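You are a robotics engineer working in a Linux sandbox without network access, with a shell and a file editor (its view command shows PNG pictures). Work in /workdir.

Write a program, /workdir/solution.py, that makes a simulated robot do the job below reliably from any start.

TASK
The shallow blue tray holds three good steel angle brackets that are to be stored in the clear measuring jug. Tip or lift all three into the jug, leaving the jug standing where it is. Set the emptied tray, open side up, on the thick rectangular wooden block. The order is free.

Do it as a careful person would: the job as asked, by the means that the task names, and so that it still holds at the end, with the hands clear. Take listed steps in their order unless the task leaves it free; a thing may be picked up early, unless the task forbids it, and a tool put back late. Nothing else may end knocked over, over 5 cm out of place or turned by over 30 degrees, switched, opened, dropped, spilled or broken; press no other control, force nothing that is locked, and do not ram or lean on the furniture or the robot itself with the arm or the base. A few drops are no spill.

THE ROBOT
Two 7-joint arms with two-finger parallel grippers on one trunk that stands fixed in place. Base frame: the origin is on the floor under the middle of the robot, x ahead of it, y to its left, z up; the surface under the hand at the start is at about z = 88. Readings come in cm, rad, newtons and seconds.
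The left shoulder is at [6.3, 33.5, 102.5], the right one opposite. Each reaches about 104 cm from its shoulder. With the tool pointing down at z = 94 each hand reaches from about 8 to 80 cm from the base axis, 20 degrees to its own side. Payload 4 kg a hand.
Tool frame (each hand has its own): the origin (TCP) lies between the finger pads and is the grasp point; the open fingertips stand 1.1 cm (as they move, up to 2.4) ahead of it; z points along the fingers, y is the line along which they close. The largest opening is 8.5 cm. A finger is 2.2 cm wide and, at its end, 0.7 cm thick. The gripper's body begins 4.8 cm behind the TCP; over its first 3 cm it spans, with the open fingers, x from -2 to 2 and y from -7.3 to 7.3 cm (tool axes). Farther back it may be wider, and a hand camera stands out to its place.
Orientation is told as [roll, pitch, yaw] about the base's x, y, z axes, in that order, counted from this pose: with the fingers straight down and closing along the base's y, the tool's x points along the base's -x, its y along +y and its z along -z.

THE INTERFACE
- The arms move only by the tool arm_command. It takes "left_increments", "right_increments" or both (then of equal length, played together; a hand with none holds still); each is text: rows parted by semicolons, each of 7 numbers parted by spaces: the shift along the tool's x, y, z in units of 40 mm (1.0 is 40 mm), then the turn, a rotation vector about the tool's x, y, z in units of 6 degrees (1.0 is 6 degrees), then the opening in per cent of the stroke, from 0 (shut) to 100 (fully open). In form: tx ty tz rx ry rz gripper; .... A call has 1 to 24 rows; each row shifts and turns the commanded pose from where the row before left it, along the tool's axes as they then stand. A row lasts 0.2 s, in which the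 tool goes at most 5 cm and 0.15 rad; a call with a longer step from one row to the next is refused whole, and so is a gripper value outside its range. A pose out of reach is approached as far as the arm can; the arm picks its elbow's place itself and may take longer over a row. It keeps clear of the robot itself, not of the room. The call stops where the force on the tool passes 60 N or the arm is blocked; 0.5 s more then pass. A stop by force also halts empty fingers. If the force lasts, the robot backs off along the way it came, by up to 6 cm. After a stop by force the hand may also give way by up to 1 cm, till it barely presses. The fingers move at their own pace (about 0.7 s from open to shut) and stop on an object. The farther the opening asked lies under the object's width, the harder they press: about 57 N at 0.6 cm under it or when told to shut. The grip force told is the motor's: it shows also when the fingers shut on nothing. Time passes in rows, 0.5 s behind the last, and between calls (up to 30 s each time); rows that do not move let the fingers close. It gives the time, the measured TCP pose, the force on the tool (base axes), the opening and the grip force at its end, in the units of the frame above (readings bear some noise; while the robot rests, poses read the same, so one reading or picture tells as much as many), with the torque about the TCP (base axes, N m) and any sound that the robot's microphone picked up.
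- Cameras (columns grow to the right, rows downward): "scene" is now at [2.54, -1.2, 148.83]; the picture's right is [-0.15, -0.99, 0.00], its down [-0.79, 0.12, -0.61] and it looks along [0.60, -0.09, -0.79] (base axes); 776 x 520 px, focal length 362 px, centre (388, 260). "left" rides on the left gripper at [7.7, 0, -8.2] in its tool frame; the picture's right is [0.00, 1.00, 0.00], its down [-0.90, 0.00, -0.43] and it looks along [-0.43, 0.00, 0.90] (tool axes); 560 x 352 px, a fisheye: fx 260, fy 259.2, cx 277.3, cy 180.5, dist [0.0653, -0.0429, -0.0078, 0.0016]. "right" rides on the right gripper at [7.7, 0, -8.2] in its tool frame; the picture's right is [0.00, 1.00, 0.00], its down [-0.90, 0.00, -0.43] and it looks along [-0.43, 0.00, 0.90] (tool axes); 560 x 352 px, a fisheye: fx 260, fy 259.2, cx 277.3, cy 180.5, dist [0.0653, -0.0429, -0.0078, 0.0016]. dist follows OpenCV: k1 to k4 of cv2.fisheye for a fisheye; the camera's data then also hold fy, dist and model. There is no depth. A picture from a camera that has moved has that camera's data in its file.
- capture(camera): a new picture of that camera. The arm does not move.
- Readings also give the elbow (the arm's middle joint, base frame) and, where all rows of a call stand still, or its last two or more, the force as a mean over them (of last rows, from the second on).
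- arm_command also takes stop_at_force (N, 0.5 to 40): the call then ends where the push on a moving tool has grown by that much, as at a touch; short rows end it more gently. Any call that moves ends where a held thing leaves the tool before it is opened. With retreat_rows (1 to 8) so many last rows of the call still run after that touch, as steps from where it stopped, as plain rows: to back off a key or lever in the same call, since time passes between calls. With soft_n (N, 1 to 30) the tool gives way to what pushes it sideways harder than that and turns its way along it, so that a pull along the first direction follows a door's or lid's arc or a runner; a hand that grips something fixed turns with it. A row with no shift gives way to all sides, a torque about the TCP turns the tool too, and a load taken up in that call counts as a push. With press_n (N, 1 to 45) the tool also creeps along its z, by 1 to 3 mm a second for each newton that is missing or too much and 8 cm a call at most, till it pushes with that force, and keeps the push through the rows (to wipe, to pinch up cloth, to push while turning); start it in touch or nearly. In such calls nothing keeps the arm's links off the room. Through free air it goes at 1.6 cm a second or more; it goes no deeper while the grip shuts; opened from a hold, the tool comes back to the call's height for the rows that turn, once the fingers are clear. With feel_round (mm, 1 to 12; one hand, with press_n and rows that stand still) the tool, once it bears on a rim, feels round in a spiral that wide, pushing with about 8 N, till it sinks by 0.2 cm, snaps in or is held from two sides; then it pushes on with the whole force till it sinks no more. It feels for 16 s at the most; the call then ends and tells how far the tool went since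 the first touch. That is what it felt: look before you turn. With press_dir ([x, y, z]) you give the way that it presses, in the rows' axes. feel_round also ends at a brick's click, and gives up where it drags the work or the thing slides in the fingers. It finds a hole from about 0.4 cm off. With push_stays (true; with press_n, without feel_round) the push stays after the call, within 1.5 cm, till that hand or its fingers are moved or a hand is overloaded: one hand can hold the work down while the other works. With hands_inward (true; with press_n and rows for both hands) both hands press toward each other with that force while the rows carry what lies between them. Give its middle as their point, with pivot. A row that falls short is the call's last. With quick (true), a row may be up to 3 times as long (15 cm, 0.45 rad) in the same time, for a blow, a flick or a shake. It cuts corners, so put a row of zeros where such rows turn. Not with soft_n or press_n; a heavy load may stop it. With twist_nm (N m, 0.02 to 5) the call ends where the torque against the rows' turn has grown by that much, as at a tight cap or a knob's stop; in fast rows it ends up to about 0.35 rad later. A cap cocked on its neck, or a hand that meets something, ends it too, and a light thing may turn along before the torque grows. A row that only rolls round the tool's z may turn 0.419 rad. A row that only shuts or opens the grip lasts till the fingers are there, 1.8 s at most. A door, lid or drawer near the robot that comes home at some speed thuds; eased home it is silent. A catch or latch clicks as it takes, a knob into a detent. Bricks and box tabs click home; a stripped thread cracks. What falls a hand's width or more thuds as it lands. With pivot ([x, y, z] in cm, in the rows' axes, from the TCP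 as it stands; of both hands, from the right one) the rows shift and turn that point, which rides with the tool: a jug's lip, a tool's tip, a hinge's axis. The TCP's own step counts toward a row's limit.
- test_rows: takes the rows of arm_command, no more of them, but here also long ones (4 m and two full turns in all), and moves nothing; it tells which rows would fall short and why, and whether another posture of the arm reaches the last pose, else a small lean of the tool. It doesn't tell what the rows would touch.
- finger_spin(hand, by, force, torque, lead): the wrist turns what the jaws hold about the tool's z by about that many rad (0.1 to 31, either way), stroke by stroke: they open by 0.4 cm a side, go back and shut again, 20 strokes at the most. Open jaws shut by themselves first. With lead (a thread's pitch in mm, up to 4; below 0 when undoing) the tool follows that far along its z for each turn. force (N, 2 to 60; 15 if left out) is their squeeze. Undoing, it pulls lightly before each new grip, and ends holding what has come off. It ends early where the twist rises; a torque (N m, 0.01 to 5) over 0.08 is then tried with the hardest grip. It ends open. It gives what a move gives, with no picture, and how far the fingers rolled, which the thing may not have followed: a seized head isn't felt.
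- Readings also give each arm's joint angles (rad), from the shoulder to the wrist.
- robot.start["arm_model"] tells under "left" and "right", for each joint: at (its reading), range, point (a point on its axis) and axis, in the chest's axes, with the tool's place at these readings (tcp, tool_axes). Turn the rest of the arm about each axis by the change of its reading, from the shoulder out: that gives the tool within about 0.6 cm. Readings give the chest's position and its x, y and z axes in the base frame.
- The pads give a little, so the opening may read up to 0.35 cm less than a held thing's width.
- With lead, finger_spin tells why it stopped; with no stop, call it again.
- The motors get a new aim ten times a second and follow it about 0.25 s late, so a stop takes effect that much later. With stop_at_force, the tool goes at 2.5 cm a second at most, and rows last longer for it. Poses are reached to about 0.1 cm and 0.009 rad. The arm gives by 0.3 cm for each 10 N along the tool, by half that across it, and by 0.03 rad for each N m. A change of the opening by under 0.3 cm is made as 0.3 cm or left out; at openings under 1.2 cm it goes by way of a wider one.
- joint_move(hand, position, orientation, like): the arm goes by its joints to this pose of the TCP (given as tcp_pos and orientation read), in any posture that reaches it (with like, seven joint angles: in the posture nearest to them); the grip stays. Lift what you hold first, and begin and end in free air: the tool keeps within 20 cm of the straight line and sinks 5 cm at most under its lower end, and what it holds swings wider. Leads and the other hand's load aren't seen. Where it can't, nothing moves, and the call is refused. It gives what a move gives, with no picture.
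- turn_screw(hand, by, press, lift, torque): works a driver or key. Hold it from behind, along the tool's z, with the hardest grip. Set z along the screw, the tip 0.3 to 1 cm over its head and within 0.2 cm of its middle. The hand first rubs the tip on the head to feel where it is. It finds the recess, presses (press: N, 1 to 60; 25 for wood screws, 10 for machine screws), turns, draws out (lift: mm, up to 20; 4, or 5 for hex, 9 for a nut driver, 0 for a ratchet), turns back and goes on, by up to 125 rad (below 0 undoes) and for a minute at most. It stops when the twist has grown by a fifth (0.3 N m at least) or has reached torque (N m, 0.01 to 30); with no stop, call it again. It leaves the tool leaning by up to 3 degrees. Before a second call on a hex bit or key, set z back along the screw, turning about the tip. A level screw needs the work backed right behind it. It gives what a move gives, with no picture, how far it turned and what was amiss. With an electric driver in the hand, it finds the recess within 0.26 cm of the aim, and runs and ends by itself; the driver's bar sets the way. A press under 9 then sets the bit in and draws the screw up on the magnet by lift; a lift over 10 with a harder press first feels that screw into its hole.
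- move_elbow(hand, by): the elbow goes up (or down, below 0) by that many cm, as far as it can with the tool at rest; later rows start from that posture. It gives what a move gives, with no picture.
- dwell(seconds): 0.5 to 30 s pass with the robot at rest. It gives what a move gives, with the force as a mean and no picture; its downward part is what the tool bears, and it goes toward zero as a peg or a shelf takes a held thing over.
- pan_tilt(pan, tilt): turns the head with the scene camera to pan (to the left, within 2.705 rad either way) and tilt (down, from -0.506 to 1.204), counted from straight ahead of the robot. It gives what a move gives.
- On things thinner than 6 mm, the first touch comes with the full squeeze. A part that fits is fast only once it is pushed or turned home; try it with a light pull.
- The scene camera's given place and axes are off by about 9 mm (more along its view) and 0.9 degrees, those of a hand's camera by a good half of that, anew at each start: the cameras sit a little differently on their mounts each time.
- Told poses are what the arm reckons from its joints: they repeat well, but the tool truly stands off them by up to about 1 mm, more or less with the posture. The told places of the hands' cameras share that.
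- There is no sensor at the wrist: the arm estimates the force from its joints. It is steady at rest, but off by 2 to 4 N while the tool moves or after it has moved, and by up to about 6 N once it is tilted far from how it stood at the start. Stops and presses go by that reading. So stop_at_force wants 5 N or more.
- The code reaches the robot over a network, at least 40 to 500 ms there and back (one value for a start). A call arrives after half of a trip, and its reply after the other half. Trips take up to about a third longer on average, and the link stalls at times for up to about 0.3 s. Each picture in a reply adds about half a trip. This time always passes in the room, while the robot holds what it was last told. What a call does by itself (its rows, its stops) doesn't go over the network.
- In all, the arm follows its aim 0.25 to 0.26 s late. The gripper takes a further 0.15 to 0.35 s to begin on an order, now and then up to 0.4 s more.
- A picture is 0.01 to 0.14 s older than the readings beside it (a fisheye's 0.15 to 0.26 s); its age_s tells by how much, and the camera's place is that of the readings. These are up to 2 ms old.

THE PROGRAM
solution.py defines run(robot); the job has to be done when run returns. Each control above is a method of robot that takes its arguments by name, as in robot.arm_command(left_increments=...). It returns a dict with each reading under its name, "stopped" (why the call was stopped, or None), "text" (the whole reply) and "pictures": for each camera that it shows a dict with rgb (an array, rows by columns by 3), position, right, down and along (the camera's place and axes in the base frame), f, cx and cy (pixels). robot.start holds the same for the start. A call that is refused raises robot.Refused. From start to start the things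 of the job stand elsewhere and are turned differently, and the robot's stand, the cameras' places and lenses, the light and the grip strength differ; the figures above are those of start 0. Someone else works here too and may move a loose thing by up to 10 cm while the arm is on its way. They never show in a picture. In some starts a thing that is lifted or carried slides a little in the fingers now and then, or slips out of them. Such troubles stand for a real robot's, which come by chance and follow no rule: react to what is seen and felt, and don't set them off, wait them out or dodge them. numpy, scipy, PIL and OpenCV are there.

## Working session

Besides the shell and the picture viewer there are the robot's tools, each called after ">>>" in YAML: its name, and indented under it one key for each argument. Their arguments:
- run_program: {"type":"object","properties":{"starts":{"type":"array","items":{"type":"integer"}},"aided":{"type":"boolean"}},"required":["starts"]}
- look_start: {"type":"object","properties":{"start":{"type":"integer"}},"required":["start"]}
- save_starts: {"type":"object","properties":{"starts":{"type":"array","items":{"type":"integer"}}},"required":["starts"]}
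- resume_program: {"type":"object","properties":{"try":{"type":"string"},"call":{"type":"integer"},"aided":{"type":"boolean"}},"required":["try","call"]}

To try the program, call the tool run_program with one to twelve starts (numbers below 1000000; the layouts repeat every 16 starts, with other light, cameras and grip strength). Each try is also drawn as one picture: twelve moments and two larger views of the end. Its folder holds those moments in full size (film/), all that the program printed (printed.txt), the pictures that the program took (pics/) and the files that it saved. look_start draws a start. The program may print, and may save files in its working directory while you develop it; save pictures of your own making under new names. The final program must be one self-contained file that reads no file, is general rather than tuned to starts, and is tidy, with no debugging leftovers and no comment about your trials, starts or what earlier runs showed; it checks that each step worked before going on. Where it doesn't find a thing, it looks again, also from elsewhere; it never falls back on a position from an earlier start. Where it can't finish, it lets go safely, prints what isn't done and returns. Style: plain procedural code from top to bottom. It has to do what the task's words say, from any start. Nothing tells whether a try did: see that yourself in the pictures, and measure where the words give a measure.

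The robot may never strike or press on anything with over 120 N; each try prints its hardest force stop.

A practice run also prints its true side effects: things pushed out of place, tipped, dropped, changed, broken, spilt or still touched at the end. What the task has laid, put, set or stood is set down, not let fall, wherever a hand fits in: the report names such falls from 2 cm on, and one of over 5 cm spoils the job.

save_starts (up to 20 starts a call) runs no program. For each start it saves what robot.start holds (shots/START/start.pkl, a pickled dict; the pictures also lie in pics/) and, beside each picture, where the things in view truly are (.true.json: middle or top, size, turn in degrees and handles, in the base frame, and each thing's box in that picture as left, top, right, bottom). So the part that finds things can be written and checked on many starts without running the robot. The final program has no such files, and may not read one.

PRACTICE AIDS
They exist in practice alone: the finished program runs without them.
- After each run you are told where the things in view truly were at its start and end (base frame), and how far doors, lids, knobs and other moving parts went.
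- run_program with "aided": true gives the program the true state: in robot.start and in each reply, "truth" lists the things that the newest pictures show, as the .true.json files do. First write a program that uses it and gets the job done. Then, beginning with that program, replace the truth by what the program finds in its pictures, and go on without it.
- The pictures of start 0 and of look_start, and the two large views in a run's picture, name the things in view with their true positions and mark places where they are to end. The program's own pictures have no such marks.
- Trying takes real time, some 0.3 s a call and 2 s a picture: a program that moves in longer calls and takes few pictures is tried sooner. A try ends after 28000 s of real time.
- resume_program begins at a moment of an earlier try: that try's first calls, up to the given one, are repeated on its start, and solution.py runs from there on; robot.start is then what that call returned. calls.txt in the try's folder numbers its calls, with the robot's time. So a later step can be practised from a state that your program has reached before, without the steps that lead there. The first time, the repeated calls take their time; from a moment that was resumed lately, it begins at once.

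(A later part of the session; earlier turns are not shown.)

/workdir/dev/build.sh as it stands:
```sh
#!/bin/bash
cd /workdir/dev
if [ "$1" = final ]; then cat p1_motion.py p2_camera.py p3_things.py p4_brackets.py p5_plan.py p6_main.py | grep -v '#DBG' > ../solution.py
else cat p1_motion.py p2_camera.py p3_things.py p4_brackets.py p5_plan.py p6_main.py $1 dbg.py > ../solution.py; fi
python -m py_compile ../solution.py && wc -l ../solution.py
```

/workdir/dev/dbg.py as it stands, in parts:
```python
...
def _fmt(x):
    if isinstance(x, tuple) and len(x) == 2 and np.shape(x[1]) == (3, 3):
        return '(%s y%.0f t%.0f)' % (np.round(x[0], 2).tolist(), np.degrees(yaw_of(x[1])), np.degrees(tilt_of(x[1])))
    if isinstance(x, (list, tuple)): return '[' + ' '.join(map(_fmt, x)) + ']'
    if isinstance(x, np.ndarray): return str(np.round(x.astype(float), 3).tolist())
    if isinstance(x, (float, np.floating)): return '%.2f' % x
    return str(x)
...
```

```bash
cd /workdir/dev && cat p4_brackets.py p5_plan.py
```

```text
# ---------------------------------------------------------------- the brackets

FOLD = SHEET / 2 - 2
OUTLINE = np.array([(2, 1.5, FOLD), (2, -1.5, FOLD), (FOLD, 1.5, FOLD), (FOLD, -1.5, FOLD), (FOLD, 1.5, 2), (FOLD, -1.5, 2)])
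EDGES = np.array([(0, 1), (0, 2), (1, 3), (2, 3), (2, 4), (3, 5), (4, 5)])
CUT_FACES = np.array([(1, 0, 0), (0, 1, 0), (0, -1, 0), (0, 0, 0), (0, 1, 0), (0, -1, 0), (0, 0, 1)])
SPOTS = np.array([(0.3, 0, FOLD)] + [(x, y, FOLD) for x in (-1.0, 1.3) for y in (-0.8, 0.8)])  # the hole, bare steel
SPOTS = np.vstack([SPOTS, SPOTS[:, ::-1]])


def steel_layers(view, middle, reach):
    """A top view with its edges, its dark dots and how much greyer than its surroundings each place is."""
    top = top_view(view, middle, reach)
    rgb = cv2.GaussianBlur(top["rgb"], (0, 0), 0.8)
    colour = np.ptp(rgb, axis=-1) / (rgb.max(-1) + 10)
    usual = cv2.medianBlur((255 * colour).astype(np.uint8), 71) / 255
    light = rgb.mean(-1)
    dots = 1 - (light + 10) / (ndimage.grey_closing(light, 9) + 10)
    mixed = (ndimage.maximum_filter(blueness(rgb), 7) > 0.08) & (ndimage.minimum_filter(blueness(rgb), 7) < -0.07)
    top["grey"] = np.clip(1.4 * (1 - colour / np.clip(usual, 0.2, 0.6)), 0, 1) * (light > 45) * ~mixed * top["seen"]
    ridges = np.clip(4 * (1 - (ndimage.grey_opening(rgb.min(-1), 7) + 10) / (rgb.min(-1) + 10)), 0, 1)
    top["glints"] = ndimage.maximum_filter(ridges * top["grey"], 3)
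    top["dots"] = np.clip(4 * ndimage.maximum_filter(dots, 3), 0, 1) * top["seen"]
    top["edges"] = edge_layers(top, 0.05)
    top["loose edges"] = ndimage.maximum_filter(top["edges"], (5, 5, 1))
    top["edges"] = cv2.GaussianBlur(ndimage.maximum_filter(top["edges"], (3, 3, 1)), (0, 0), 0.7)
    return top


def uncovered(points, eyes):
    """Which points on one leg of a bracket the other leg does not hide from each eye; all in its own frame."""
    swap = (points[:, 2] > FOLD + 1e-6)[:, None]
    eyes, points = np.where(swap, eyes[:, None, ::-1], eyes[:, None]), np.where(swap, points[:, ::-1], points)
    part = (FOLD - points[:, 0]) / np.minimum(eyes[..., 0] - points[:, 0], -1e-6)
    hit = points + part[..., None] * (eyes - points)
    return ~((part < 1) & (np.abs(hit[..., 1]) < 1.5) & (hit[..., 2] > FOLD + 0.01) & (hit[..., 2] < 2))


def bracket_scores(tops, middles, axes, layer="edges"):
    """How well a bracket in each of these frames matches the top views."""
    parts = np.array([0.15, 0.38, 0.62, 0.85])[:, None]
    on_edges = OUTLINE[EDGES[:, 0], None] * (1 - parts) + OUTLINE[EDGES[:, 1], None] * parts
    points = middles[:, None] + np.vstack([OUTLINE, SPOTS]) @ axes.transpose(0, 2, 1)
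    cut_up, face_up = np.maximum(axes[:, 2] @ CUT_FACES.T, 0) ** 2, np.repeat(axes[:, 2, [2, 0]], 5, axis=1)
    total = weight = 0
    for top in tops:
        eyes = np.einsum("ni,nij->nj", top["eye"] - middles, axes)
        at = cells(top, points)
        first, run = at[:, EDGES[:, 0]], at[:, EDGES[:, 1]] - at[:, EDGES[:, 0]]
        along, spots = first[:, :, None] + run[:, :, None] * parts, at[:, 6:]
        facing = np.repeat(unit(eyes)[:, [2, 0]], 5, axis=1)
        broad = np.minimum(0.6 + 2 * np.abs(facing[:, [0, 0, 0, 0, 5, 5, 5]]), 1)
        lengths = (np.minimum(np.linalg.norm(run, axis=-1) / 35, 1) * broad)[..., None] / 24 * sample(top["seen"], along)
        lengths *= uncovered(on_edges.reshape(-1, 3), eyes).reshape(lengths.shape)
        areas = facing * uncovered(SPOTS, eyes) * sample(top["seen"], spots)
        total += (lengths * (sample(top[layer], along, direction(run)[..., None]) - 0.3)).sum((1, 2))
        total += (lengths * cut_up[..., None] * (sample(top["glints"], along) - 0.3)).sum((1, 2)) * 1.5
        lit = np.clip(0.25 + np.sign(facing) * face_up, 0.1, 1)
        total += (np.abs(areas) * lit * (sample(top["grey"], spots) - 0.3)).sum(1) * 0.04
        total += (np.maximum(areas[:, ::5], 0) * (sample(top["dots"], spots[:, ::5]) - 0.4)).sum(1) * 0.12
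        weight += 0.4 + 0.6 * sample(top["seen"], spots).mean(1)
    return total / weight


def resting(places, axes, floor):
    """The middles of brackets that lie at these places on a floor of that height."""
    return np.c_[places[:, :2], floor + 0.1 - (axes[:, 2] @ OUTLINE.T).min(1)]


def polished(tops, frame, floor):
    """The best matching frame near this one, by a random search that narrows."""
    chance = np.random.default_rng(0)
    for size in np.geomspace(1, 0.15, 9):
        steps = chance.normal(size=(500, 6)) * size * [0.3, 0.3, 0.1, 0.12, 0.12, 0.15]
        steps[:250, 2:5] = steps[0] = 0
        middles, axes = frame[0] + steps[:, :3], Rotation.from_rotvec(steps[:, 3:]).as_matrix() @ frame[1]
        afloat = np.abs(middles[:, 2] - resting(middles, axes, floor)[:, 2])
        askew = np.arccos(np.clip((axes[:, 2] @ STABLE.T).max(1), -1, 1))
        scores = bracket_scores(tops, middles, axes) - 0.04 * np.minimum(afloat, 1) - 0.1 * np.minimum(askew, 0.3)
        frame = middles[scores.argmax()], axes[scores.argmax()]
    return scores.max(), frame


STABLE = unit(np.array([(0, 0, 1), (0, 1, 0), (-1, 0, -1), (1, 0, 0), (0, -1, 0)]))  # "up" in a bracket at rest


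def attitudes(ups):
    """Axes of a bracket in every yaw, for each of these directions of its own pointing up."""
    return np.array([turned(yaw) @ Rotation.align_vectors([UP], [up])[0].as_matrix()
                     for up in ups for yaw in np.arange(36) * np.pi / 18])


def find_brackets(views, middle, reach, floor=BENCH + TRAY_WALL / 2):
    """The frames of the brackets that show within reach of a place, the clearest first."""
    tops = [steel_layers(view, middle, reach + 6) for view in views]
    steps = np.arange(-reach, reach, 0.4)
    places = np.stack(np.broadcast_arrays(middle[0] + steps[:, None], middle[1] + steps, 0), -1).reshape(-1, 3)
    near = [np.mean([sample(ndimage.maximum_filter(cv2.blur(top["grey"], (3, 3)), 31), cells(top, places + UP * z))
                     for top in tops], 0) for z in (floor + 0.3, floor + 3)]
    places = places[np.max(near, 0) > 0.5]
    shapes = attitudes(STABLE[:3])
    scores = np.zeros((len(shapes), len(places)))
    for row, axes in zip(scores, shapes):
        axes = np.broadcast_to(axes, (len(places), 3, 3))
        row[:] = bracket_scores(tops, resting(places, axes, floor), axes, "loose edges")
    found = []
    for _ in range(int(2 * reach)):
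        if not scores.size or scores.max() < 0.1:
            break
        shape, spot = np.unravel_index(scores.argmax(), scores.shape)
        axes = shapes[shape]
        found.append(polished(tops, (resting(places[[spot]], axes[None], floor)[0], axes), floor))
        alike = np.einsum("nij,ij->n", shapes, axes) > 2.5
        apart = np.linalg.norm(places - places[spot], axis=1)
        scores[np.ix_(alike, apart < 1.5)] = 0
        scores[:, apart < 2.0] *= 0.92
    kept = []
    while found:
        scores = [bracket_scores(tops, frame[0][None], frame[1][None])[0] for _, frame in found]
        frame = found.pop(int(np.argmax(scores)))[1]
        kept.append((max(scores), frame))
        for top in tops:
            shape = np.zeros(top["seen"].shape, np.uint8)
            for leg in ([0, 1, 3, 2], [2, 3, 5, 4]):
                cv2.fillConvexPoly(shape, np.rint(cells(top, place(frame, OUTLINE[leg]))[:, ::-1]).astype(np.int32), 1)
            top["seen"][cv2.dilate(shape, np.ones((7, 7))) > 0] = 0
    return kept


def difference(before, after, middle, reach, cell, z):
    """The places of a level plane, and how much each differs between two pictures taken from one spot."""
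    tops = [top_view(view, middle, reach, cell, z) for view in (before, after)]
    old, new = (np.log(cv2.GaussianBlur(top["rgb"], (0, 0), 1.2) + 20) for top in tops)
    seen = tops[0]["seen"] * tops[1]["seen"]
    change = new - old - np.median((new - old)[seen > 0], axis=0)
    shade = change.mean(-1, keepdims=True)
    change = np.linalg.norm(3 * (change - shade) + 0.5 * shade, axis=-1) * seen
    return tops[0]["origin"] + cell * np.moveaxis(np.indices(seen.shape), 0, -1), change


def changed_area(before, after, axis):
    """How many square cm of the jug's floor have changed their look."""
    places, change = difference(before, after, axis, 9, 0.1, BENCH + 1.5)
    return 0.01 * np.sum((change > 0.2) & (np.linalg.norm(places - axis[:2], axis=-1) < FOOT_R))


def changed_places(job, now):
    """Up to four small spots on the bench, away from the tray and the jug, that have changed; the likeliest first."""
    places, change = difference(job["at first"], now, job["tray"][0] + [4, 12, 0], 48, 0.25, BENCH + 1.5)
    change = np.clip(change - 0.1, 0, 0.4)
    change = cv2.blur(change, (11, 11)) - 1.5 * cv2.blur(change, (51, 51))
    change[np.abs(places - job["tray"][0][:2]).max(-1) < 11] = 0
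    change[np.linalg.norm(places - job["jug"][0][:2], axis=-1) < FOOT_R + 1] = 0
    change[np.abs(places[..., 0] - job["wall"] + BENCH_DEPTH / 2) > BENCH_DEPTH / 2 + 1] = 0
    found = []
    while len(found) < 4 and change.max() > 0.04:
        found.append(places.reshape(-1, 2)[change.argmax()])
        note(job, change.max())  #DBG
        change[np.linalg.norm(places - found[-1], axis=-1) < 9] = 0
    return found


# ---------------------------------------------------------------- room for the hand

def jug_distance(jug, points):
    at, height = local(jug, points), RIM_Z - BENCH
    aside = np.linalg.norm(at[..., :2], axis=-1) - np.interp(at[..., 2], [0, height], [FOOT_R, RIM_R])
    return np.min([np.hypot(aside, np.maximum(at[..., 2] - height, 0)) - 0.15,
                   box_distance(at - [8.2, 0, 8.3], [2.2, 1.5, 5.4]),
                   box_distance(at - [-6.5, 0, 13.0], [0.6, 1.2, 1.5])], axis=0)


def tray_distance(tray, points):
    at = local(tray, points)
    hollow = box_distance(at - [0, 0, 20 - TRAY[2] + TRAY_WALL], np.r_[TRAY[:2] - TRAY_WALL, 20])
    return np.maximum(box_distance(at, TRAY), -hollow)


def bracket_distance(bracket, points):
    return np.min([box_distance(local(bracket, points) - middle, half) for middle, half in LEGS], axis=0)


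def swept(poses, balls):
    """The balls' middles at each of the poses."""
    return np.array([place(tool_frame(pose), balls[:, :3]) for pose in poses])


def room(job, points, radii, brackets=()):
    """The least distance from balls to the jug, the block, the wall and these brackets."""
    distances = [jug_distance(job["jug"], points), box_distance(local(job["block"], points), BLOCK),
                 job["wall"] - points[..., 0]] + [bracket_distance(bracket, points) for bracket in brackets]
    return (np.min(distances, axis=0) - radii).min()


def at_ease(job, hand, pose):
    return SPINS[0] <= spin(hand, pose) <= SPINS[1] and strain(hand, pose) < 0.5 and shelf_room(job, hand, pose) > 2


# ---------------------------------------------------------------- how to take hold

# Where a bracket is gripped, along which of its axes the fingers close, how thick it is there, and the openings.
GRIPS = [((0.4, 0, FOLD), 2, SHEET, (2.2, 1.4)), ((FOLD, 0, 0.4), 0, SHEET, (2.2, 1.4)),
         ((-1.0, 0, -1.0), 1, 3.0, (4.8, 4.0)), ((0.2, 0, FOLD), 1, 3.0, (4.8, 4.0)), ((FOLD, 0, 0.2), 1, 3.0, (4.8, 4.0))]
LEANS = [np.zeros(2)] + [lean * way for lean in (0.15, 0.3, 0.45, 0.6, 0.8) for way in WAYS[::3]]


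def bracket_grasps(job, bracket, others):
    """The ways for the left hand to take a bracket without touching anything else, each with its merit."""
    grasps = []
    for (point, axis, width, openings), lean, sign, depth in itertools.product(GRIPS, LEANS, (1, -1), (0.6, -0.1)):
        along, closing = tool_axes(np.r_[0, 0, 0, 0, lean])[:, 2], sign * bracket[1][:, axis]
        skew = abs(along @ closing)
        if skew > 0.32:
            continue
        closing = unit(closing - along * (along @ closing))
        pose = make_pose("left", place(bracket, point) - (TIP - depth) * along,
                         np.c_[np.cross(closing, along), closing, along])
        if not at_ease(job, "left", pose):
            continue
        for opening in openings:
            balls = hand_balls(opening)
            points = swept([backed(pose, distance) for distance in (0, 0.7, 1.5, 3, 6)], balls)
            own = (bracket_distance(bracket, points) - balls[:, 3]).min()
            free = min(room(job, points, balls[:, 3], others), (tray_distance(job["tray"], points) - balls[:, 3]).min())
            if min(own, free, (points[..., 2] - balls[:, 3]).min() - BENCH - 0.2) < 0.05:
                continue
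            tried = sum(np.linalg.norm((pose - other) / [1, 1, 1, 0.5, 0.25, 0.25]) < 1 for other in job["tried"])
            merit = (2.5 * min(free, 0.7) + 1.5 * min(own, 0.7) + 0.5 * depth - np.linalg.norm(lean) - 2.5 * skew
                     - 0.6 * (width > 1) - 0.08 * abs(spin("left", pose) - 1.5) - 0.4 * max(strain("left", pose), 0)
                     - 1.5 * tried)
            grasps.append({"merit": merit, "pose": pose, "opening": opening, "width": width, "bracket": bracket})
    return grasps


def choose_grasp(job, brackets):
    """The best grasp on any of the brackets that the arm can get to, with the way down to it."""
    grasps = []
    for one in brackets:
        if max((grasp["merit"] for grasp in grasps), default=0) < 2.8:
            grasps += bracket_grasps(job, one, [other for other in brackets if other is not one])
    for grasp in sorted(grasps, key=lambda grasp: -grasp["merit"])[:25]:
        balls, near = hand_balls(grasp["opening"]), backed(grasp["pose"], 6)
        for start in (near, backed(near, 10)):
            way = [raised(job, "left", start), near, grasp["pose"]]
            clear = room(job, swept(np.linspace(way[0], near, 8), balls), balls[:, 3]) > 0.5
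            if clear and in_reach(job, "left", way):
                return dict(grasp, way=way)
    raise Trouble("no way found to take a bracket")


def way_into_jug(job, grasp):
    """A pose over the jug and one in its mouth, for the bracket as it sits in the fingers."""
    load = place(relative(tool_frame(grasp["pose"]), grasp["bracket"]), OUTLINE)
    middle = (load.min(0) + load.max(0)) / 2 * [0.7, 0.7, 1]
    balls = np.vstack([hand_balls(grasp["width"] + 1.2), np.c_[load, np.full(len(load), 0.2)]])
    shifts = np.array([(x, y, 0) for x in (-1.2, 0, 1.2) for y in (-1.2, 0, 1.2)])
    ways = []
    for turn, depth in itertools.product(np.arange(0.4, 5.9, 0.45), (1.5, 3.0, 4.5)):
        way = np.array([easy_pose(job, "left", np.r_[job["jug"][0][:2], RIM_Z + up], turn, middle) for up in (5.5, -depth)])
        points = swept(np.linspace(*way, 8), balls) + shifts[:, None, None]
        rooms = (jug_distance(job["jug"], points) - balls[:, 3]).min((1, 2))
        merit = 3 * min(rooms.max(), 1.4) + 0.25 * depth - 0.15 * abs(turn - spin("left", pose_now(job, "left")))
        ways.append((merit - 2 * np.linalg.norm(way[0, 4:]), way + np.r_[shifts[rooms.argmax()], 0, 0, 0]))
    for _, way in sorted(ways, key=lambda one: -one[0])[:12]:
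        if in_reach(job, "left", way):
            return way
    raise Trouble("no way found into the jug")


def carry_poses(tray, hold, goal, turn, near_spin):
    """The right hand's poses that lift the tray, turn it level on its way and end 2 cm over its goal."""
    lifted = np.r_[tray[0][:2], max(goal[2] + 2, tray[0][2])]
    upright = Rotation.from_matrix(turned(yaw_of(tray[1])) @ tray[1].T).as_rotvec()
    frames = [(tray[0] + (lifted - tray[0]) * s, Rotation.from_rotvec(upright * s).as_matrix() @ tray[1]) for s in (0, 1)]
    count = int(max(np.linalg.norm(goal - lifted) / 1.6, abs(turn) / 0.05, 3))
    for s in (1 - np.cos(np.linspace(0, np.pi, count + 1)[1:])) / 2:
        yaw = yaw_of(tray[1]) + turn * np.clip((s - 0.05) / 0.8, 0, 1)
        frames.append((lifted + (goal + 2 * UP - lifted) * s, turned(yaw)))
    poses = []
    for frame in frames:
        poses.append(make_pose("right", *compose(frame, hold), near_spin))
        near_spin = spin("right", poses[-1])
    return poses


def tray_goal(job):
    """The tray's middle when it stands on the block, drawn from the wall if it would come near it."""
    goal = np.r_[job["block"][0][:2], BENCH + 2 * BLOCK[2] + TRAY[2]]
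    goal[0] -= np.clip(place((goal, job["block"][1]), corners(TRAY))[:, 0].max() + 1.5 - job["wall"], 0, 1.5)
    return goal


def choose_tray_grasp(job):
    """Which wall the right hand pinches and how the tray is turned, so that both ends of the way have room."""
    tray, goal, balls, plans = job["tray"], tray_goal(job), hand_balls(2.0), []
    rim = np.array([(x, y, 0) for x in np.linspace(-1, 1, 9) for y in (-1, 0, 1)]) * TRAY
    least = wrap(yaw_of(job["block"][1]) - yaw_of(tray[1]), -np.pi / 2, np.pi)
    for out, lean, sign, turn in itertools.product(np.array([(1, 0, 0), (-1, 0, 0), (0, 1, 0), (0, -1, 0)]),
                                                   np.arange(-6, 7) * 0.12, (1, -1), (least, least - np.copysign(np.pi, least))):
        along = np.sin(lean) * np.cross(UP, out) - np.cos(lean) * UP
        tips = out * (TRAY - TRAY_WALL / 2) + UP * (TRAY_WALL + 0.25 - TRAY[2] + 1.1 * abs(np.sin(lean))) + (along - along * UP)
        hold = tips - TIP * along, np.c_[np.cross(sign * out, along), sign * out, along]
        ends = [make_pose("right", *compose(frame, hold)) for frame in (tray, (goal + 2 * UP, turned(yaw_of(tray[1]) + turn)))]
        if not all(at_ease(job, "right", pose) for pose in ends):
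            continue
        poses = carry_poses(tray, hold, goal, turn, np.pi)[::2]
        if not all(at_ease(job, "right", pose) for pose in poses):
            continue
        points = swept([backed(poses[0], distance) for distance in (4, 8, 14)] + poses, balls)
        load = np.array([place(tool_frame(pose), local(hold, rim)) for pose in poses[1:]])
        free = min(room(job, points, balls[:, 3]), jug_distance(job["jug"], load).min())
        beyond = max(goal[1] - 8 - (points[-1, :, 1] - balls[:, 3]).min(), 0)
        tried = sum(np.linalg.norm((poses[0] - other) / [2, 2, 2, 0.5, 0.3, 0.3]) < 1 for other in job["tried"])
        merit = (min(free, 2.0) - 1.5 * abs(lean) - 0.9 * abs(out[0]) - 0.3 * abs(turn) - 0.2 * beyond - 1.5 * tried
                 - 0.05 * abs(spin("right", poses[0]) - 2) - max(strain("right", ends[1]), 0))
        if free > 0.4:
            plans.append((merit, poses, turn))
    for _, poses, turn in sorted(plans, key=lambda one: -one[0])[:20]:
        way = [raised(job, "right", backed(poses[0], 10)), backed(poses[0], 6), poses[0]]
        if in_reach(job, "right", way + poses[1::len(poses) // 8 + 1] + poses[-1:]):
            return way, turn
    raise Trouble("no way found to carry the tray onto the block")
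```

```bash
cd /workdir/dev && cat p6_main.py
```

```text
# ---------------------------------------------------------------- looking

HEAD_POSES = [(0.0, 0.85), (0.35, 0.8), (-0.35, 0.8), (0.0, 1.05)]
LOOKS = [(0.5, 0.4), (1.8, 0.15), (3.1, 0.35)]      # a hand's spin, and how far ahead of the camera the thing lies
ON_BENCH = np.array([5, 5, 0.03, 0.002, 0.002, 0.5])   # how far a tray may be from a guess: place and turn
ANYHOW = np.array([5, 5, 2.5, 0.15, 0.15, 0.5])
MOUNT_ERROR = np.array([0.45, 0.45, 0.7, 0.009, 0.009, 0.009])
CLEAR_BRACKET, CLEAR_JUG, CLEAR_BLOCK, CLEAR_TRAY = 0.4, 0.52, 0.65, 0.7    # the least scores that count as found
CLEAR_FROM_HEAD = {"tray": 0.7, "block": 0.78, "jug": 0.4}


def look(job, camera):
    picture = job["robot"].capture(camera=camera)["pictures"][camera]
    return as_view(dict(picture, free=unhidden(picture["rgb"], camera != "scene")), job["mount"][camera])


def look_at(job, hand, point, turn, ahead=0.3, distance=27.0):
    """Bring a hand's camera over a point, with the whole hand higher than the jug, and take a picture."""
    balls, way = hand_balls(STROKE), np.array([-np.sin(ahead), 0, np.cos(ahead)])
    for length in np.arange(distance, 50, 1.5):
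        pose = easy_pose(job, hand, point, turn, CAMERA + length * way)
        if (swept([pose], balls)[..., 2] - balls[:, 3]).min() > RIM_Z + 3.5:
            break
    if job["opening"][hand] > 0:
        job["opening"][hand] = STROKE
    if move(job, hand, [pose], 22.0) not in (None, FELL_SHORT):
        raise Trouble("%s hand: %s" % (hand, job["reading"]["stopped"]))
    return look(job, hand)


def look_round(job, hand, point):
    """Three pictures of a point from different sides, beginning with the nearer end of the hand's turn."""
    looks = LOOKS if spin(hand, pose_now(job, hand)) < LOOKS[1][0] else LOOKS[::-1]
    return [look_at(job, hand, point, turn, ahead) for turn, ahead in looks]


def park(job, hand):
    """Take a hand out of the head camera's view, with its elbow up."""
    pose = np.array([36, 52 * SIDE[hand], 123, SIDE[hand] * 1.1, 0, 0])
    if np.linalg.norm(pose_now(job, hand) - pose) < 0.5:
        return
    must_move(job, hand, [np.r_[(pose_now(job, hand)[:2] + pose[:2]) / 2 - [5, 0], pose[2:]], pose], 22.0)
    if job["reading"][hand + "_joint angles"][1] < 0:
        job["reading"] = job["robot"].joint_move(hand=hand, position=pose[:3].tolist(), orientation=[0, 0, pose[3]],
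                                                 like=[-0.3, 0.1, 0.25, 1.25, 0, 1.8, 2.5])


def head_views(job):
    """Pictures from the head, turned one way after another, with both hands out of its view."""
    for hand in SIDE:
        park(job, hand)
    for pan, tilt in HEAD_POSES:
        job["reading"] = job["robot"].pan_tilt(pan=pan, tilt=tilt)
        yield look(job, "scene")


def survey(job, thing, at_hand=()):
    """Find a thing from the head: in the pictures at hand, else in new ones. Returns the picture that shows it."""
    for view in itertools.chain(at_hand, head_views(job)):
        middle = at_height(view, [view["cx"], view["cy"]], BENCH)
        if thing == "tray":
            score, frame, _ = find_tray([view], BENCH + TRAY[2], ON_BENCH, 1.5 * MOUNT_ERROR)
        elif thing == "block":
            score, frame = find_block([view], middle, 45, 0.25)
        else:
            score, axis = find_jug([view], middle, 45, 0.22)
            frame = np.r_[axis, BENCH], np.eye(3)
        note(job, 'survey', thing, score, frame)  #DBG
        if score > CLEAR_FROM_HEAD[thing]:
            job[thing] = frame
            return view
    raise Trouble("the %s is nowhere to be seen" % thing)


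def study_tray(job, hand):
    """Measure the tray from three sides, and at the first time how the hand's camera sits; returns the pictures."""
    known = job["mount"][hand].any()
    for attempt in range(4):
        aim = job["tray"][0]
        views = look_round(job, hand, aim)
        score, tray, change = find_tray(views, aim[2], ANYHOW if known else ON_BENCH, MOUNT_ERROR * (not known))
        note(job, 'tray', score, tray, change)  #DBG
        if score > CLEAR_TRAY and np.linalg.norm(tray[0] - aim) < 5:
            job["tray"], job["mount"][hand] = tray, job["mount"][hand] + change
            return [as_view(view, job["mount"][hand]) for view in views]
        score, tray, _ = find_tray(views[-1:], aim[2], ANYHOW)
        if score > CLEAR_TRAY and attempt != 1:
            job["tray"] = tray
        else:
            survey(job, "tray")
    raise Trouble("the tray could not be measured")


def study_jug(job):
    """Measure the jug from straight above; returns the picture."""
    for attempt, turn in enumerate((0.4, 1.5, 0.4, 1.5, 2.6)):
        if attempt == 2:
            survey(job, "jug")
        aim = job["jug"][0]
        view = look_at(job, "left", np.r_[aim[:2], RIM_Z], turn, 0.3, 22.0)
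        score, axis = find_jug([view], aim, 13)
        note(job, 'jug', score, axis)  #DBG
        if score > CLEAR_JUG:
            job["jug"] = np.r_[axis, BENCH], turned(handle_yaw([view], axis))
            if np.linalg.norm(axis - aim[:2]) < 4:
                return view
    raise Trouble("the jug could not be measured")


def get_bearings(job):
    """Find the tray, the block, the jug and the wall, and learn how the cameras sit. Returns pictures of the tray."""
    job["at first"] = next(head_views(job))
    view = survey(job, "tray", [job["at first"]])
    job["wall"] = find_wall(view, job["tray"]) - 2
    views = study_tray(job, "left")
    score, _, change = fit_tray([view], job["tray"], np.zeros(6), 1.5 * MOUNT_ERROR)
    if score > CLEAR_TRAY and np.all(np.abs(change) < 5 * MOUNT_ERROR):
        job["mount"]["scene"] = change
        job["wall"] = find_wall(as_view(view, change), job["tray"])
    job["at first"] = as_view(job["at first"], job["mount"]["scene"])
    survey(job, "block", [job["at first"]])
    survey(job, "jug", [job["at first"]])
    job["jug before"] = study_jug(job)
    note(job, 'wall', job["wall"], score, change)  #DBG
    return views


# ---------------------------------------------------------------- letting go

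def holding(job, hand):
    return job["opening"][hand] == 0 and job["reading"][hand + "_width"] > 0.1


def let_go(job, hand):
    """Take what the hand holds back along the way it came and set it down; then open the fingers and rise clear."""
    if holding(job, hand):
        nearest = np.linalg.norm(np.array(job["trail"]) - pose_now(job, hand), axis=1).argmin()
        move(job, hand, job["trail"][max(nearest, 1):0:-1], 10.0)
        move(job, hand, job["trail"][:1], stop_at_force=6)
    if job["opening"][hand] == 0:
        set_grip(job, hand, job["reading"][hand + "_width"] + 1.3)
    if pose_now(job, hand)[2] < TRAVEL_Z - 4:
        clear = backed(pose_now(job, hand), 5)
        move(job, hand, [clear, raised(job, hand, clear)], 12.0)


# ---------------------------------------------------------------- brackets into the jug

def loose_brackets(job, views, middle, reach, floor=BENCH + TRAY_WALL / 2):
    """The brackets that clearly show near a place and are not in the jug."""
    found = find_brackets(views, middle, reach, floor)
    note(job, 'brackets', found[:4])  #DBG
    return [frame for score, frame in found if score > CLEAR_BRACKET
            and np.linalg.norm(local(job["jug"], place(frame, OUTLINE))[:, :2].mean(0)) > FOOT_R]


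def search_bench(job):
    """Look for a fallen bracket: where the head sees a change, then round the jug and the tray."""
    places = changed_places(job, next(head_views(job)))
    note(job, 'changed', places)  #DBG
    places += [job["jug"][0][:2] + 10 * way for way in WAYS[::12]]
    places += [job["tray"][0][:2] + 21 * way for way in WAYS[::8]]
    for at in places:
        at = np.r_[min(at[0], job["wall"] - 5), at[1], BENCH + 1]
        try:
            views = look_round(job, "left", at)
        except Trouble:
            continue
        for floor in BENCH + np.array([0, 1.6, 2 * BLOCK[2], 7]):
            brackets = loose_brackets(job, views, at, 10, floor)
            if brackets:
                return brackets
    return []


def still_there(job, bracket):
    """Whether the hand's camera shows the bracket where it was found."""
    top = steel_layers(look(job, "left"), bracket[0], 9)
    score, seen = polished([top], bracket, place(bracket, OUTLINE)[:, 2].min() - 0.1)
    shift = np.linalg.norm((place(seen, OUTLINE) - place(bracket, OUTLINE))[:, :2], axis=1).mean()
    note(job, 'still', score, shift)  #DBG
    return score > CLEAR_BRACKET and shift < 0.7


def take_bracket(job, grasp):
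    above, near, pose = grasp["way"]
    job["opening"]["left"] = grasp["opening"]
    must_move(job, "left", [above, near])
    found_twice = np.linalg.norm(job["doubted"] - grasp["bracket"][0]) < 0.6
    if not found_twice and not still_there(job, grasp["bracket"]):
        job["doubted"] = grasp["bracket"][0]
        raise Trouble("the bracket is no longer where it was seen")
    job["tried"].append(pose)
    job["trail"] = [pose, near, above]
    must_move(job, "left", [pose], stop_at_force=8)
    width = set_grip(job, "left", 0)
    note(job, 'grip', width, grasp["merit"], grasp["opening"], pose)  #DBG
    if not grasp["width"] * 0.5 < width < grasp["width"] + 0.5:
        set_grip(job, "left", max(grasp["opening"], width + 1))
        raise Trouble("the fingers did not close on the bracket")


def jug_in_place(job):
    """Whether the hand's camera shows the jug where it was measured."""
    score, axis = find_jug([look(job, "left")], job["jug"][0], 12)
    note(job, 'in place', score, axis - job["jug"][0][:2])  #DBG
    return score > 0.4 and np.linalg.norm(axis - job["jug"][0][:2]) < 0.9


def carry_to_jug(job, grasp):
    """Carry the bracket over the jug, lower it into the mouth and let it go there."""
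    must_move(job, "left", job["trail"][1:], 10.0)
    for _ in range(4):
        over, inside = way_into_jug(job, grasp)
        must_move(job, "left", [over], 14.0)
        if jug_in_place(job):
            blocked = move(job, "left", [inside], stop_at_force=6)
            if not holding(job, "left") or not blocked and jug_in_place(job):
                set_grip(job, "left", grasp["width"] + 1.2)
                must_move(job, "left", [over], 12.0)
                return
            must_move(job, "left", [over], 12.0)
        if not holding(job, "left"):
            raise Trouble("the bracket has slipped out")
        job["jug before"] = study_jug(job)
    raise Trouble("the bracket could not be lowered into the jug")


def store_brackets(job, views):
    """Lift brackets into the jug till three have arrived there and the tray is empty. Returns those left in it."""
    for _ in range(14):
        left = loose_brackets(job, views, job["tray"][0], 13)
        brackets = left or (search_bench(job) if job["stored"] < 3 else [])
        if not brackets:
            break
        taken = False
        try:
            grasp = choose_grasp(job, brackets)
            take_bracket(job, grasp)
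            taken = True
            carry_to_jug(job, grasp)
        except Trouble as trouble:
            print("trying again:", trouble)
            let_go(job, "left")
        if taken:
            before, job["jug before"] = job["jug before"], study_jug(job)
            change = changed_area(before, job["jug before"], job["jug"][0])
            note(job, 'jug change', change)  #DBG
            job["stored"] += change > 2.5
        views = study_tray(job, "left")
    return left


# ---------------------------------------------------------------- the tray onto the block

def study_block(job, views):
    """Measure the block, of which the tray may hide a part; returns whether it showed."""
    score, block = find_block(views, job["block"][0], 12)
    note(job, 'block', score, block)  #DBG
    if score > CLEAR_BLOCK:
        job["block"] = block
    return score > CLEAR_BLOCK


def tray_is_on_block(job):
    """Whether the tray, as last measured, stands level on the middle of the block's top."""
    offset = job["tray"][0] - tray_goal(job)
    return np.linalg.norm(offset[:2]) < 2.0 and abs(offset[2]) < 0.9 and tilt_of(job["tray"][1]) < 0.09


def tray_in_hand(job, hold):
    """Look at the lifted tray; returns the picture, and how the hand holds the tray now."""
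    view, hand = look(job, "right"), measured_frame(job["reading"], "right")
    expected = compose(hand, relative(hold, (np.zeros(3), np.eye(3))))
    score, tray, _ = fit_tray([view], expected, [1, 1, 0.5, 0.08, 0.08, 0.03])
    note(job, 'in hand', score, relative(expected, tray))  #DBG
    return view, relative(tray if score > CLEAR_TRAY else expected, hand)


def take_tray(job, way):
    """Pinch the tray's wall; returns how the hand holds it."""
    job["opening"]["right"] = 2.0
    must_move(job, "right", way[:2])
    score, tray, _ = fit_tray([look(job, "right")], job["tray"], ANYHOW * [1, 1, 0.05, 0.05, 0.05, 1])
    note(job, 'tray still', score, relative(job["tray"], tray))  #DBG
    if score < CLEAR_TRAY or np.abs(place(tray, corners(TRAY)) - place(job["tray"], corners(TRAY))).max() > 0.7:
        raise Trouble("the tray is no longer where it was seen")
    job["tried"].append(way[2])
    move(job, "right", way[2:], stop_at_force=8)
    if np.linalg.norm(pose_now(job, "right")[:3] - way[2][:3]) > 0.6:
        raise Trouble("the fingers did not get down on the tray's wall")
    if not 0.15 < set_grip(job, "right", 0) < 0.6:
        set_grip(job, "right", 2.0)
        raise Trouble("the fingers did not close on the tray's wall")
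    return relative(job["tray"], measured_frame(job["reading"], "right"))


def carry_to_block(job, hold, turn):
    """Carry the tray low over the block, line it up with it and set it down."""
    yaw = yaw_of(job["tray"][1]) + turn
    job["trail"] = carry_poses(job["tray"], hold, tray_goal(job), turn, spin("right", pose_now(job, "right")))
    must_move(job, "right", job["trail"][1:], 9.0)
    for _ in range(4):
        view, hold = tray_in_hand(job, hold)
        before = tray_goal(job)
        study_block(job, [view])
        yaw += wrap(yaw_of(job["block"][1]) - yaw, -np.pi / 2, np.pi)
        ends = [make_pose("right", *compose((tray_goal(job) + up * UP, turned(yaw)), hold), spin("right", job["trail"][-1]))
                for up in (2, -0.9)]
        if not at_ease(job, "right", ends[0]):
            break
        must_move(job, "right", ends[:1], 7.0)
        if np.linalg.norm(tray_goal(job) - before) < 1.5:
            touch = move(job, "right", ends[1:], stop_at_force=6)
            note(job, 'set down', touch, pose_now(job, "right")[:3] - ends[1][:3])  #DBG
            break
    set_grip(job, "right", 1.6)
    let_go(job, "right")


def set_tray_on_block(job):
    """Move the tray till it is seen to stand on the block."""
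    survey(job, "block")
    for attempt in range(8):
        views = study_tray(job, "right")
        if np.linalg.norm((job["tray"][0] - job["block"][0])[:2]) > 12:
            views = [look_at(job, "right", job["block"][0], 0.5)]
        if not study_block(job, views):
            survey(job, "block")
        if tray_is_on_block(job):
            return True
        try:
            way, turn = choose_tray_grasp(job)
            carry_to_block(job, take_tray(job, way), turn)
            job["tray"] = tray_goal(job), job["block"][1]
        except Trouble as trouble:
            print("trying again:", trouble)
            job["tray"] = np.r_[pose_now(job, "right")[:2], BENCH + 2], job["tray"][1]
            let_go(job, "right")
    return False


# ---------------------------------------------------------------- the job

def run(robot):
    job = {"robot": robot, "reading": robot.start, "opening": dict.fromkeys(SIDE, STROKE), "wall": np.inf,
           "mount": dict.fromkeys(("left", "right", "scene"), np.zeros(6)), "stored": 0, "tried": [], "doubted": np.zeros(3)}
    tray_set = False
    try:
        left_in_tray = store_brackets(job, get_bearings(job))
        tray_set = not left_in_tray and set_tray_on_block(job)
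    except (Trouble, robot.Refused) as trouble:
        print("giving up:", trouble)
    for hand in SIDE:
        try:
            let_go(job, hand)
            park(job, hand)
        except (Trouble, robot.Refused) as trouble:
            print("the %s hand could not be taken aside: %s" % (hand, trouble))
    if job["stored"] < 3:
        print("not done: only %d of the 3 brackets were seen to arrive in the jug" % job["stored"])
    if not tray_set:
        print("not done: the tray was not seen to stand on the block")
    if job["stored"] >= 3 and tray_set:
        print("done: the brackets are in the jug and the tray stands on the block")
```

```bash
cd /workdir/dev && sed -i 's/len(x) == 2 and np.shape(x\[1\]) == (3, 3):/len(x) == 2 and isinstance(x[1], np.ndarray) and x[1].shape == (3, 3):/' dbg.py && ./build.sh
```

```text
1259 ../solution.py
```

>>> run_program:
  starts: [0,1]
  aided: true

```text
start 0: the program ran to its end; ended at 232 s after 111 calls; force stops 0; side effects: none; picture: runs/008_start0/film.png
truly, at the start (base frame, cm): angle bracket middle [46.7, -16.2, 90.3], turned -106.0 degrees; measuring jug middle [34.7, 13.7, 95.2], turned -82.0 degrees; angle bracket middle [46.0, -9.0, 90.3], turned 180.0 degrees; angle bracket middle [44.6, -3.5, 90.3], turned -91.0 degrees; hinge tray middle [46.0, -9.0, 89.0], turned -90.0 degrees; butcher block sample middle [66.0, -35.7, 89.9], turned -179.0 degrees; red shop rag middle [36.0, -45.0, 88.3], its own corners [[41.5, -38.4, 88.1], [40.9, -38.3, 88.3], [40.9, -38.7, 88.4], [41.4, -39.0, 88.6]], 27% lying open; voltage pen middle [74.0, -5.3, 88.9], turned -90.0 degrees
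truly, at the end (base frame, cm): angle bracket middle [34.4, 17.4, 88.6], turned -172.0 degrees; measuring jug middle [34.9, 13.8, 95.2], turned -82.0 degrees; angle bracket middle [33.8, 13.4, 89.9], turned -173.0 degrees; angle bracket middle [33.6, 13.7, 89.9], turned -81.0 degrees; hinge tray middle [65.8, -35.1, 92.8], turned -179.0 degrees; butcher block sample middle [66.0, -35.7, 89.9], turned -179.0 degrees; test pump lever middle [50.4, -72.0, 111.3], turned to -0.0 degrees (shut 0.0, open 32.0); spare wafer downlight middle [34.0, 52.0, 88.8], turned 180.0 degrees; range hood fan rotor middle [52.0, 63.6, 94.5], turned to -0.0 degrees (shut 0.0, open 360.0); red shop rag middle [36.0, -45.0, 88.3], its own corners [[41.5, -38.4, 88.1], [40.9, -38.3, 88.3], [40.9, -38.7, 88.4], [41.4, -39.0, 88.6]], 27% lying open; downlight test switch middle [52.7, 51.0, 90.6], turned to -0.0 degrees (shut 0.0, open 48.0); spare wafer downlight middle [34.0, 35.0, 88.8], turned 180.0 degrees; light colour dial middle [52.9, 39.0, 91.0], turned to 0.0 degrees (shut 0.0, open 120.0); test pump piston middle [64.0, -72.0, 102.5], slid to 0.0 (shut 0.0, open 3.0); labels drawer middle [74.2, 64.7, 127.0], slid to 0.0 (shut 0.0, open 12.5); blue ball valve middle [75.9, -46.5, 123.5], turned -84.0 degrees
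truly, parts that move: range hood fan rotor turns from 0 (shut) to 360 (open) degrees: -0 at the start, -0 to -0 on the way, -0 at the end; downlight test switch turns from 0 (shut) to 48 (open) degrees: -0 at the start, -0 to -0 on the way, -0 at the end; light colour dial turns from 0 (shut) to 120 (open) degrees: 0 at the start, 0 to 0 on the way, 0 at the end; test pump lever turns from 0 (shut) to 32 (open) degrees: -0 at the start, -0 to -0 on the way, -0 at the end; test pump piston slides from 0 (shut) to 30 (open) mm: 0 at the start, 0 to 0 on the way, 0 at the end; blue ball valve lever turns from 90 (shut) to 0 (open) degrees: -0 at the start, -0 to -0 on the way, -0 at the end; yellow ball valve lever turns from 90 (shut) to 0 (open) degrees: -0 at the start, -0 to -0 on the way, -0 at the end; ground fault reset button slides from 0 (shut) to 4 (open) mm: -0 at the start, -0 to -0 on the way, -0 at the end
hand 0 ([0.0, 0.0, 0.0] y-0 t0)
  198 c95 p35 block 0.82 ([61.73, -43.64, 89.9] y0 t0)
  #moved hinge tray [65.8, -35.7, 94.8] -178.0 -> [61.8, -43.7, 94.7] -180.0 0 at 201.2 
  201 c97 p36 in hand 0.92 ([0.15, -0.36, 0.12] y-0 t1)
  201 c97 p36 block 0.77 ([65.98, -35.95, 89.9] y1 t0)
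  #moved hinge tray [61.8, -43.7, 94.7] -180.0 -> [65.8, -35.6, 94.7] -178.0 1 at 204.4 
  204 c99 p37 in hand 0 ([0.0, 0.0, 0.0] y-0 t0)
  204 c99 p37 block 0.80 ([60.48, -41.43, 89.9] y86 t0)
  #moved hinge tray [65.8, -35.6, 94.7] -178.0 -> [60.1, -41.5, 94.5] -94.0 1 at 208.9 
  209 c101 p38 in hand 0.97 ([0.1, 0.24, -0.09] y1 t1)
  209 c101 p38 block 0.83 ([65.88, -35.33, 89.9] y1 t0)
  #moved hinge tray [60.1, -41.5, 94.5] -94.0 -> [65.8, -35.1, 92.8] -179.0 0 at 219.1 
  226 c110 p41 tray 0.76 ([65.68, -35.06, 92.75] y1 t1) [0.0, 0.0, 0.0, 0.0, 0.0, 0.0]
  226 c110 p41 block 0.79 ([65.85, -35.51, 89.9] y1 t0)
done: the brackets are in the jug and the tray stands on the block
#end 231.5 111 calls

start 1: the program ran to its end; ended at 287 s after 130 calls; force stops 0; side effects: none; picture: runs/008_start1/film.png
truly, at the start (base frame, cm): angle bracket middle [55.9, -11.6, 90.3], turned 144.0 degrees; measuring jug middle [75.4, 18.3, 95.2], turned -167.0 degrees; angle bracket middle [56.0, -4.0, 90.3], turned 180.0 degrees; angle bracket middle [57.3, 1.1, 90.3], turned 76.0 degrees; hinge tray middle [56.0, -4.0, 89.0], turned -90.0 degrees; butcher block sample middle [53.3, -29.6, 90.1], turned -31.0 degrees; drain pipe coupling middle [72.3, -13.9, 147.5], turned -112.0 degrees; drain pipe coupling middle [72.3, -20.6, 147.5], turned -103.0 degrees; drain pipe coupling middle [72.2, -6.9, 147.5], turned -102.0 degrees
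truly, at the end (base frame, cm): angle bracket middle [77.6, 20.2, 91.1], turned -136.0 degrees; measuring jug middle [75.5, 18.4, 95.2], turned -167.0 degrees; angle bracket middle [77.1, 18.4, 90.4], turned 142.0 degrees; angle bracket middle [75.3, 18.4, 90.1], turned 13.0 degrees; hinge tray middle [53.4, -29.5, 93.0], turned 151.0 degrees; butcher block sample middle [53.3, -29.5, 90.1], turned -31.0 degrees; test pump lever middle [60.4, -67.0, 111.3], turned to -0.0 degrees (shut 0.0, open 32.0); spare wafer downlight middle [44.0, 57.0, 88.8], turned 180.0 degrees; spare wafer downlight middle [44.0, 40.0, 88.8], turned 180.0 degrees; red shop rag middle [46.0, -40.3, 88.3], its own corners [[51.4, -33.8, 88.1], [51.0, -33.8, 88.1], [50.9, -34.1, 88.2], [51.5, -34.4, 88.3]], 26% lying open; range hood fan rotor middle [62.0, 68.6, 94.5], turned to -0.0 degrees (shut 0.0, open 360.0); downlight test switch middle [62.7, 56.0, 90.6], turned to -0.0 degrees (shut 0.0, open 48.0); light colour dial middle [62.9, 44.0, 91.0], turned to 0.0 degrees (shut 0.0, open 120.0)
truly, parts that move: range hood fan rotor turns from 0 (shut) to 360 (open) degrees: -0 at the start, -0 to -0 on the way, -0 at the end; downlight test switch turns from 0 (shut) to 48 (open) degrees: -0 at the start, -0 to -0 on the way, -0 at the end; light colour dial turns from 0 (shut) to 120 (open) degrees: 0 at the start, 0 to 0 on the way, 0 at the end; test pump lever turns from 0 (shut) to 32 (open) degrees: -0 at the start, -0 to -0 on the way, -0 at the end; ground fault reset button slides from 0 (shut) to 4 (open) mm: -0 at the start, -0 to -0 on the way, -0 at the end; ground fault test button slides from 0 (shut) to 4 (open) mm: -0 at the start, -0 to -0 on the way, -0 at the end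; outlet tester trip button slides from 0 (shut) to 4 (open) mm: -0 at the start, -0 to -0 on the way, -0 at the end; voltage pen switch turns from 0 (shut) to 48 (open) degrees: -0 at the start, -0 to -0 on the way, -0 at the end
2 tray still 0.98 ([-0.13, -0.04, 0.09] y0 t0)
  #moved hinge tray [54.2, -32.9, 93.1] -120.0 -> [53.5, -29.6, 94.0] 149.0 2 at 262.1 
  262 c119 p43 in hand 1.00 ([-0.05, -0.21, -0.68] y-0 t1)
  262 c119 p43 block 0.87 ([53.25, -29.6, 89.9] y151 t0)
  #call 121 265.8 ["stopped in row 1 (right hand): the force on the tool changed by as much as was asked; the commanded pose now lies on the row's line, as far along as t"] [36.12, 51.98, 123.16] [43.92, -24.16, 95.53]
  266 c121 p43 set down stopped in row 1 (right hand): the force on the tool changed by as much as was asked; the commanded pose now lies on the row's line, as far along as the tool got [0.007, 0.014, 1.178]
  #moved hinge tray [53.5, -29.6, 94.0] 149.0 -> [53.4, -29.5, 93.0] 151.0 2 at 274.6 
  282 c129 p46 tray 0.92 ([53.43, -29.49, 93.0] y150 t2) [0.0, 0.0, 0.0, 0.0, 0.0, 0.0]
  282 c129 p46 block 0.85 ([53.36, -29.52, 89.9] y149 t0)
done: the brackets are in the jug and the tray stands on the block
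#end 286.6 130 calls
```

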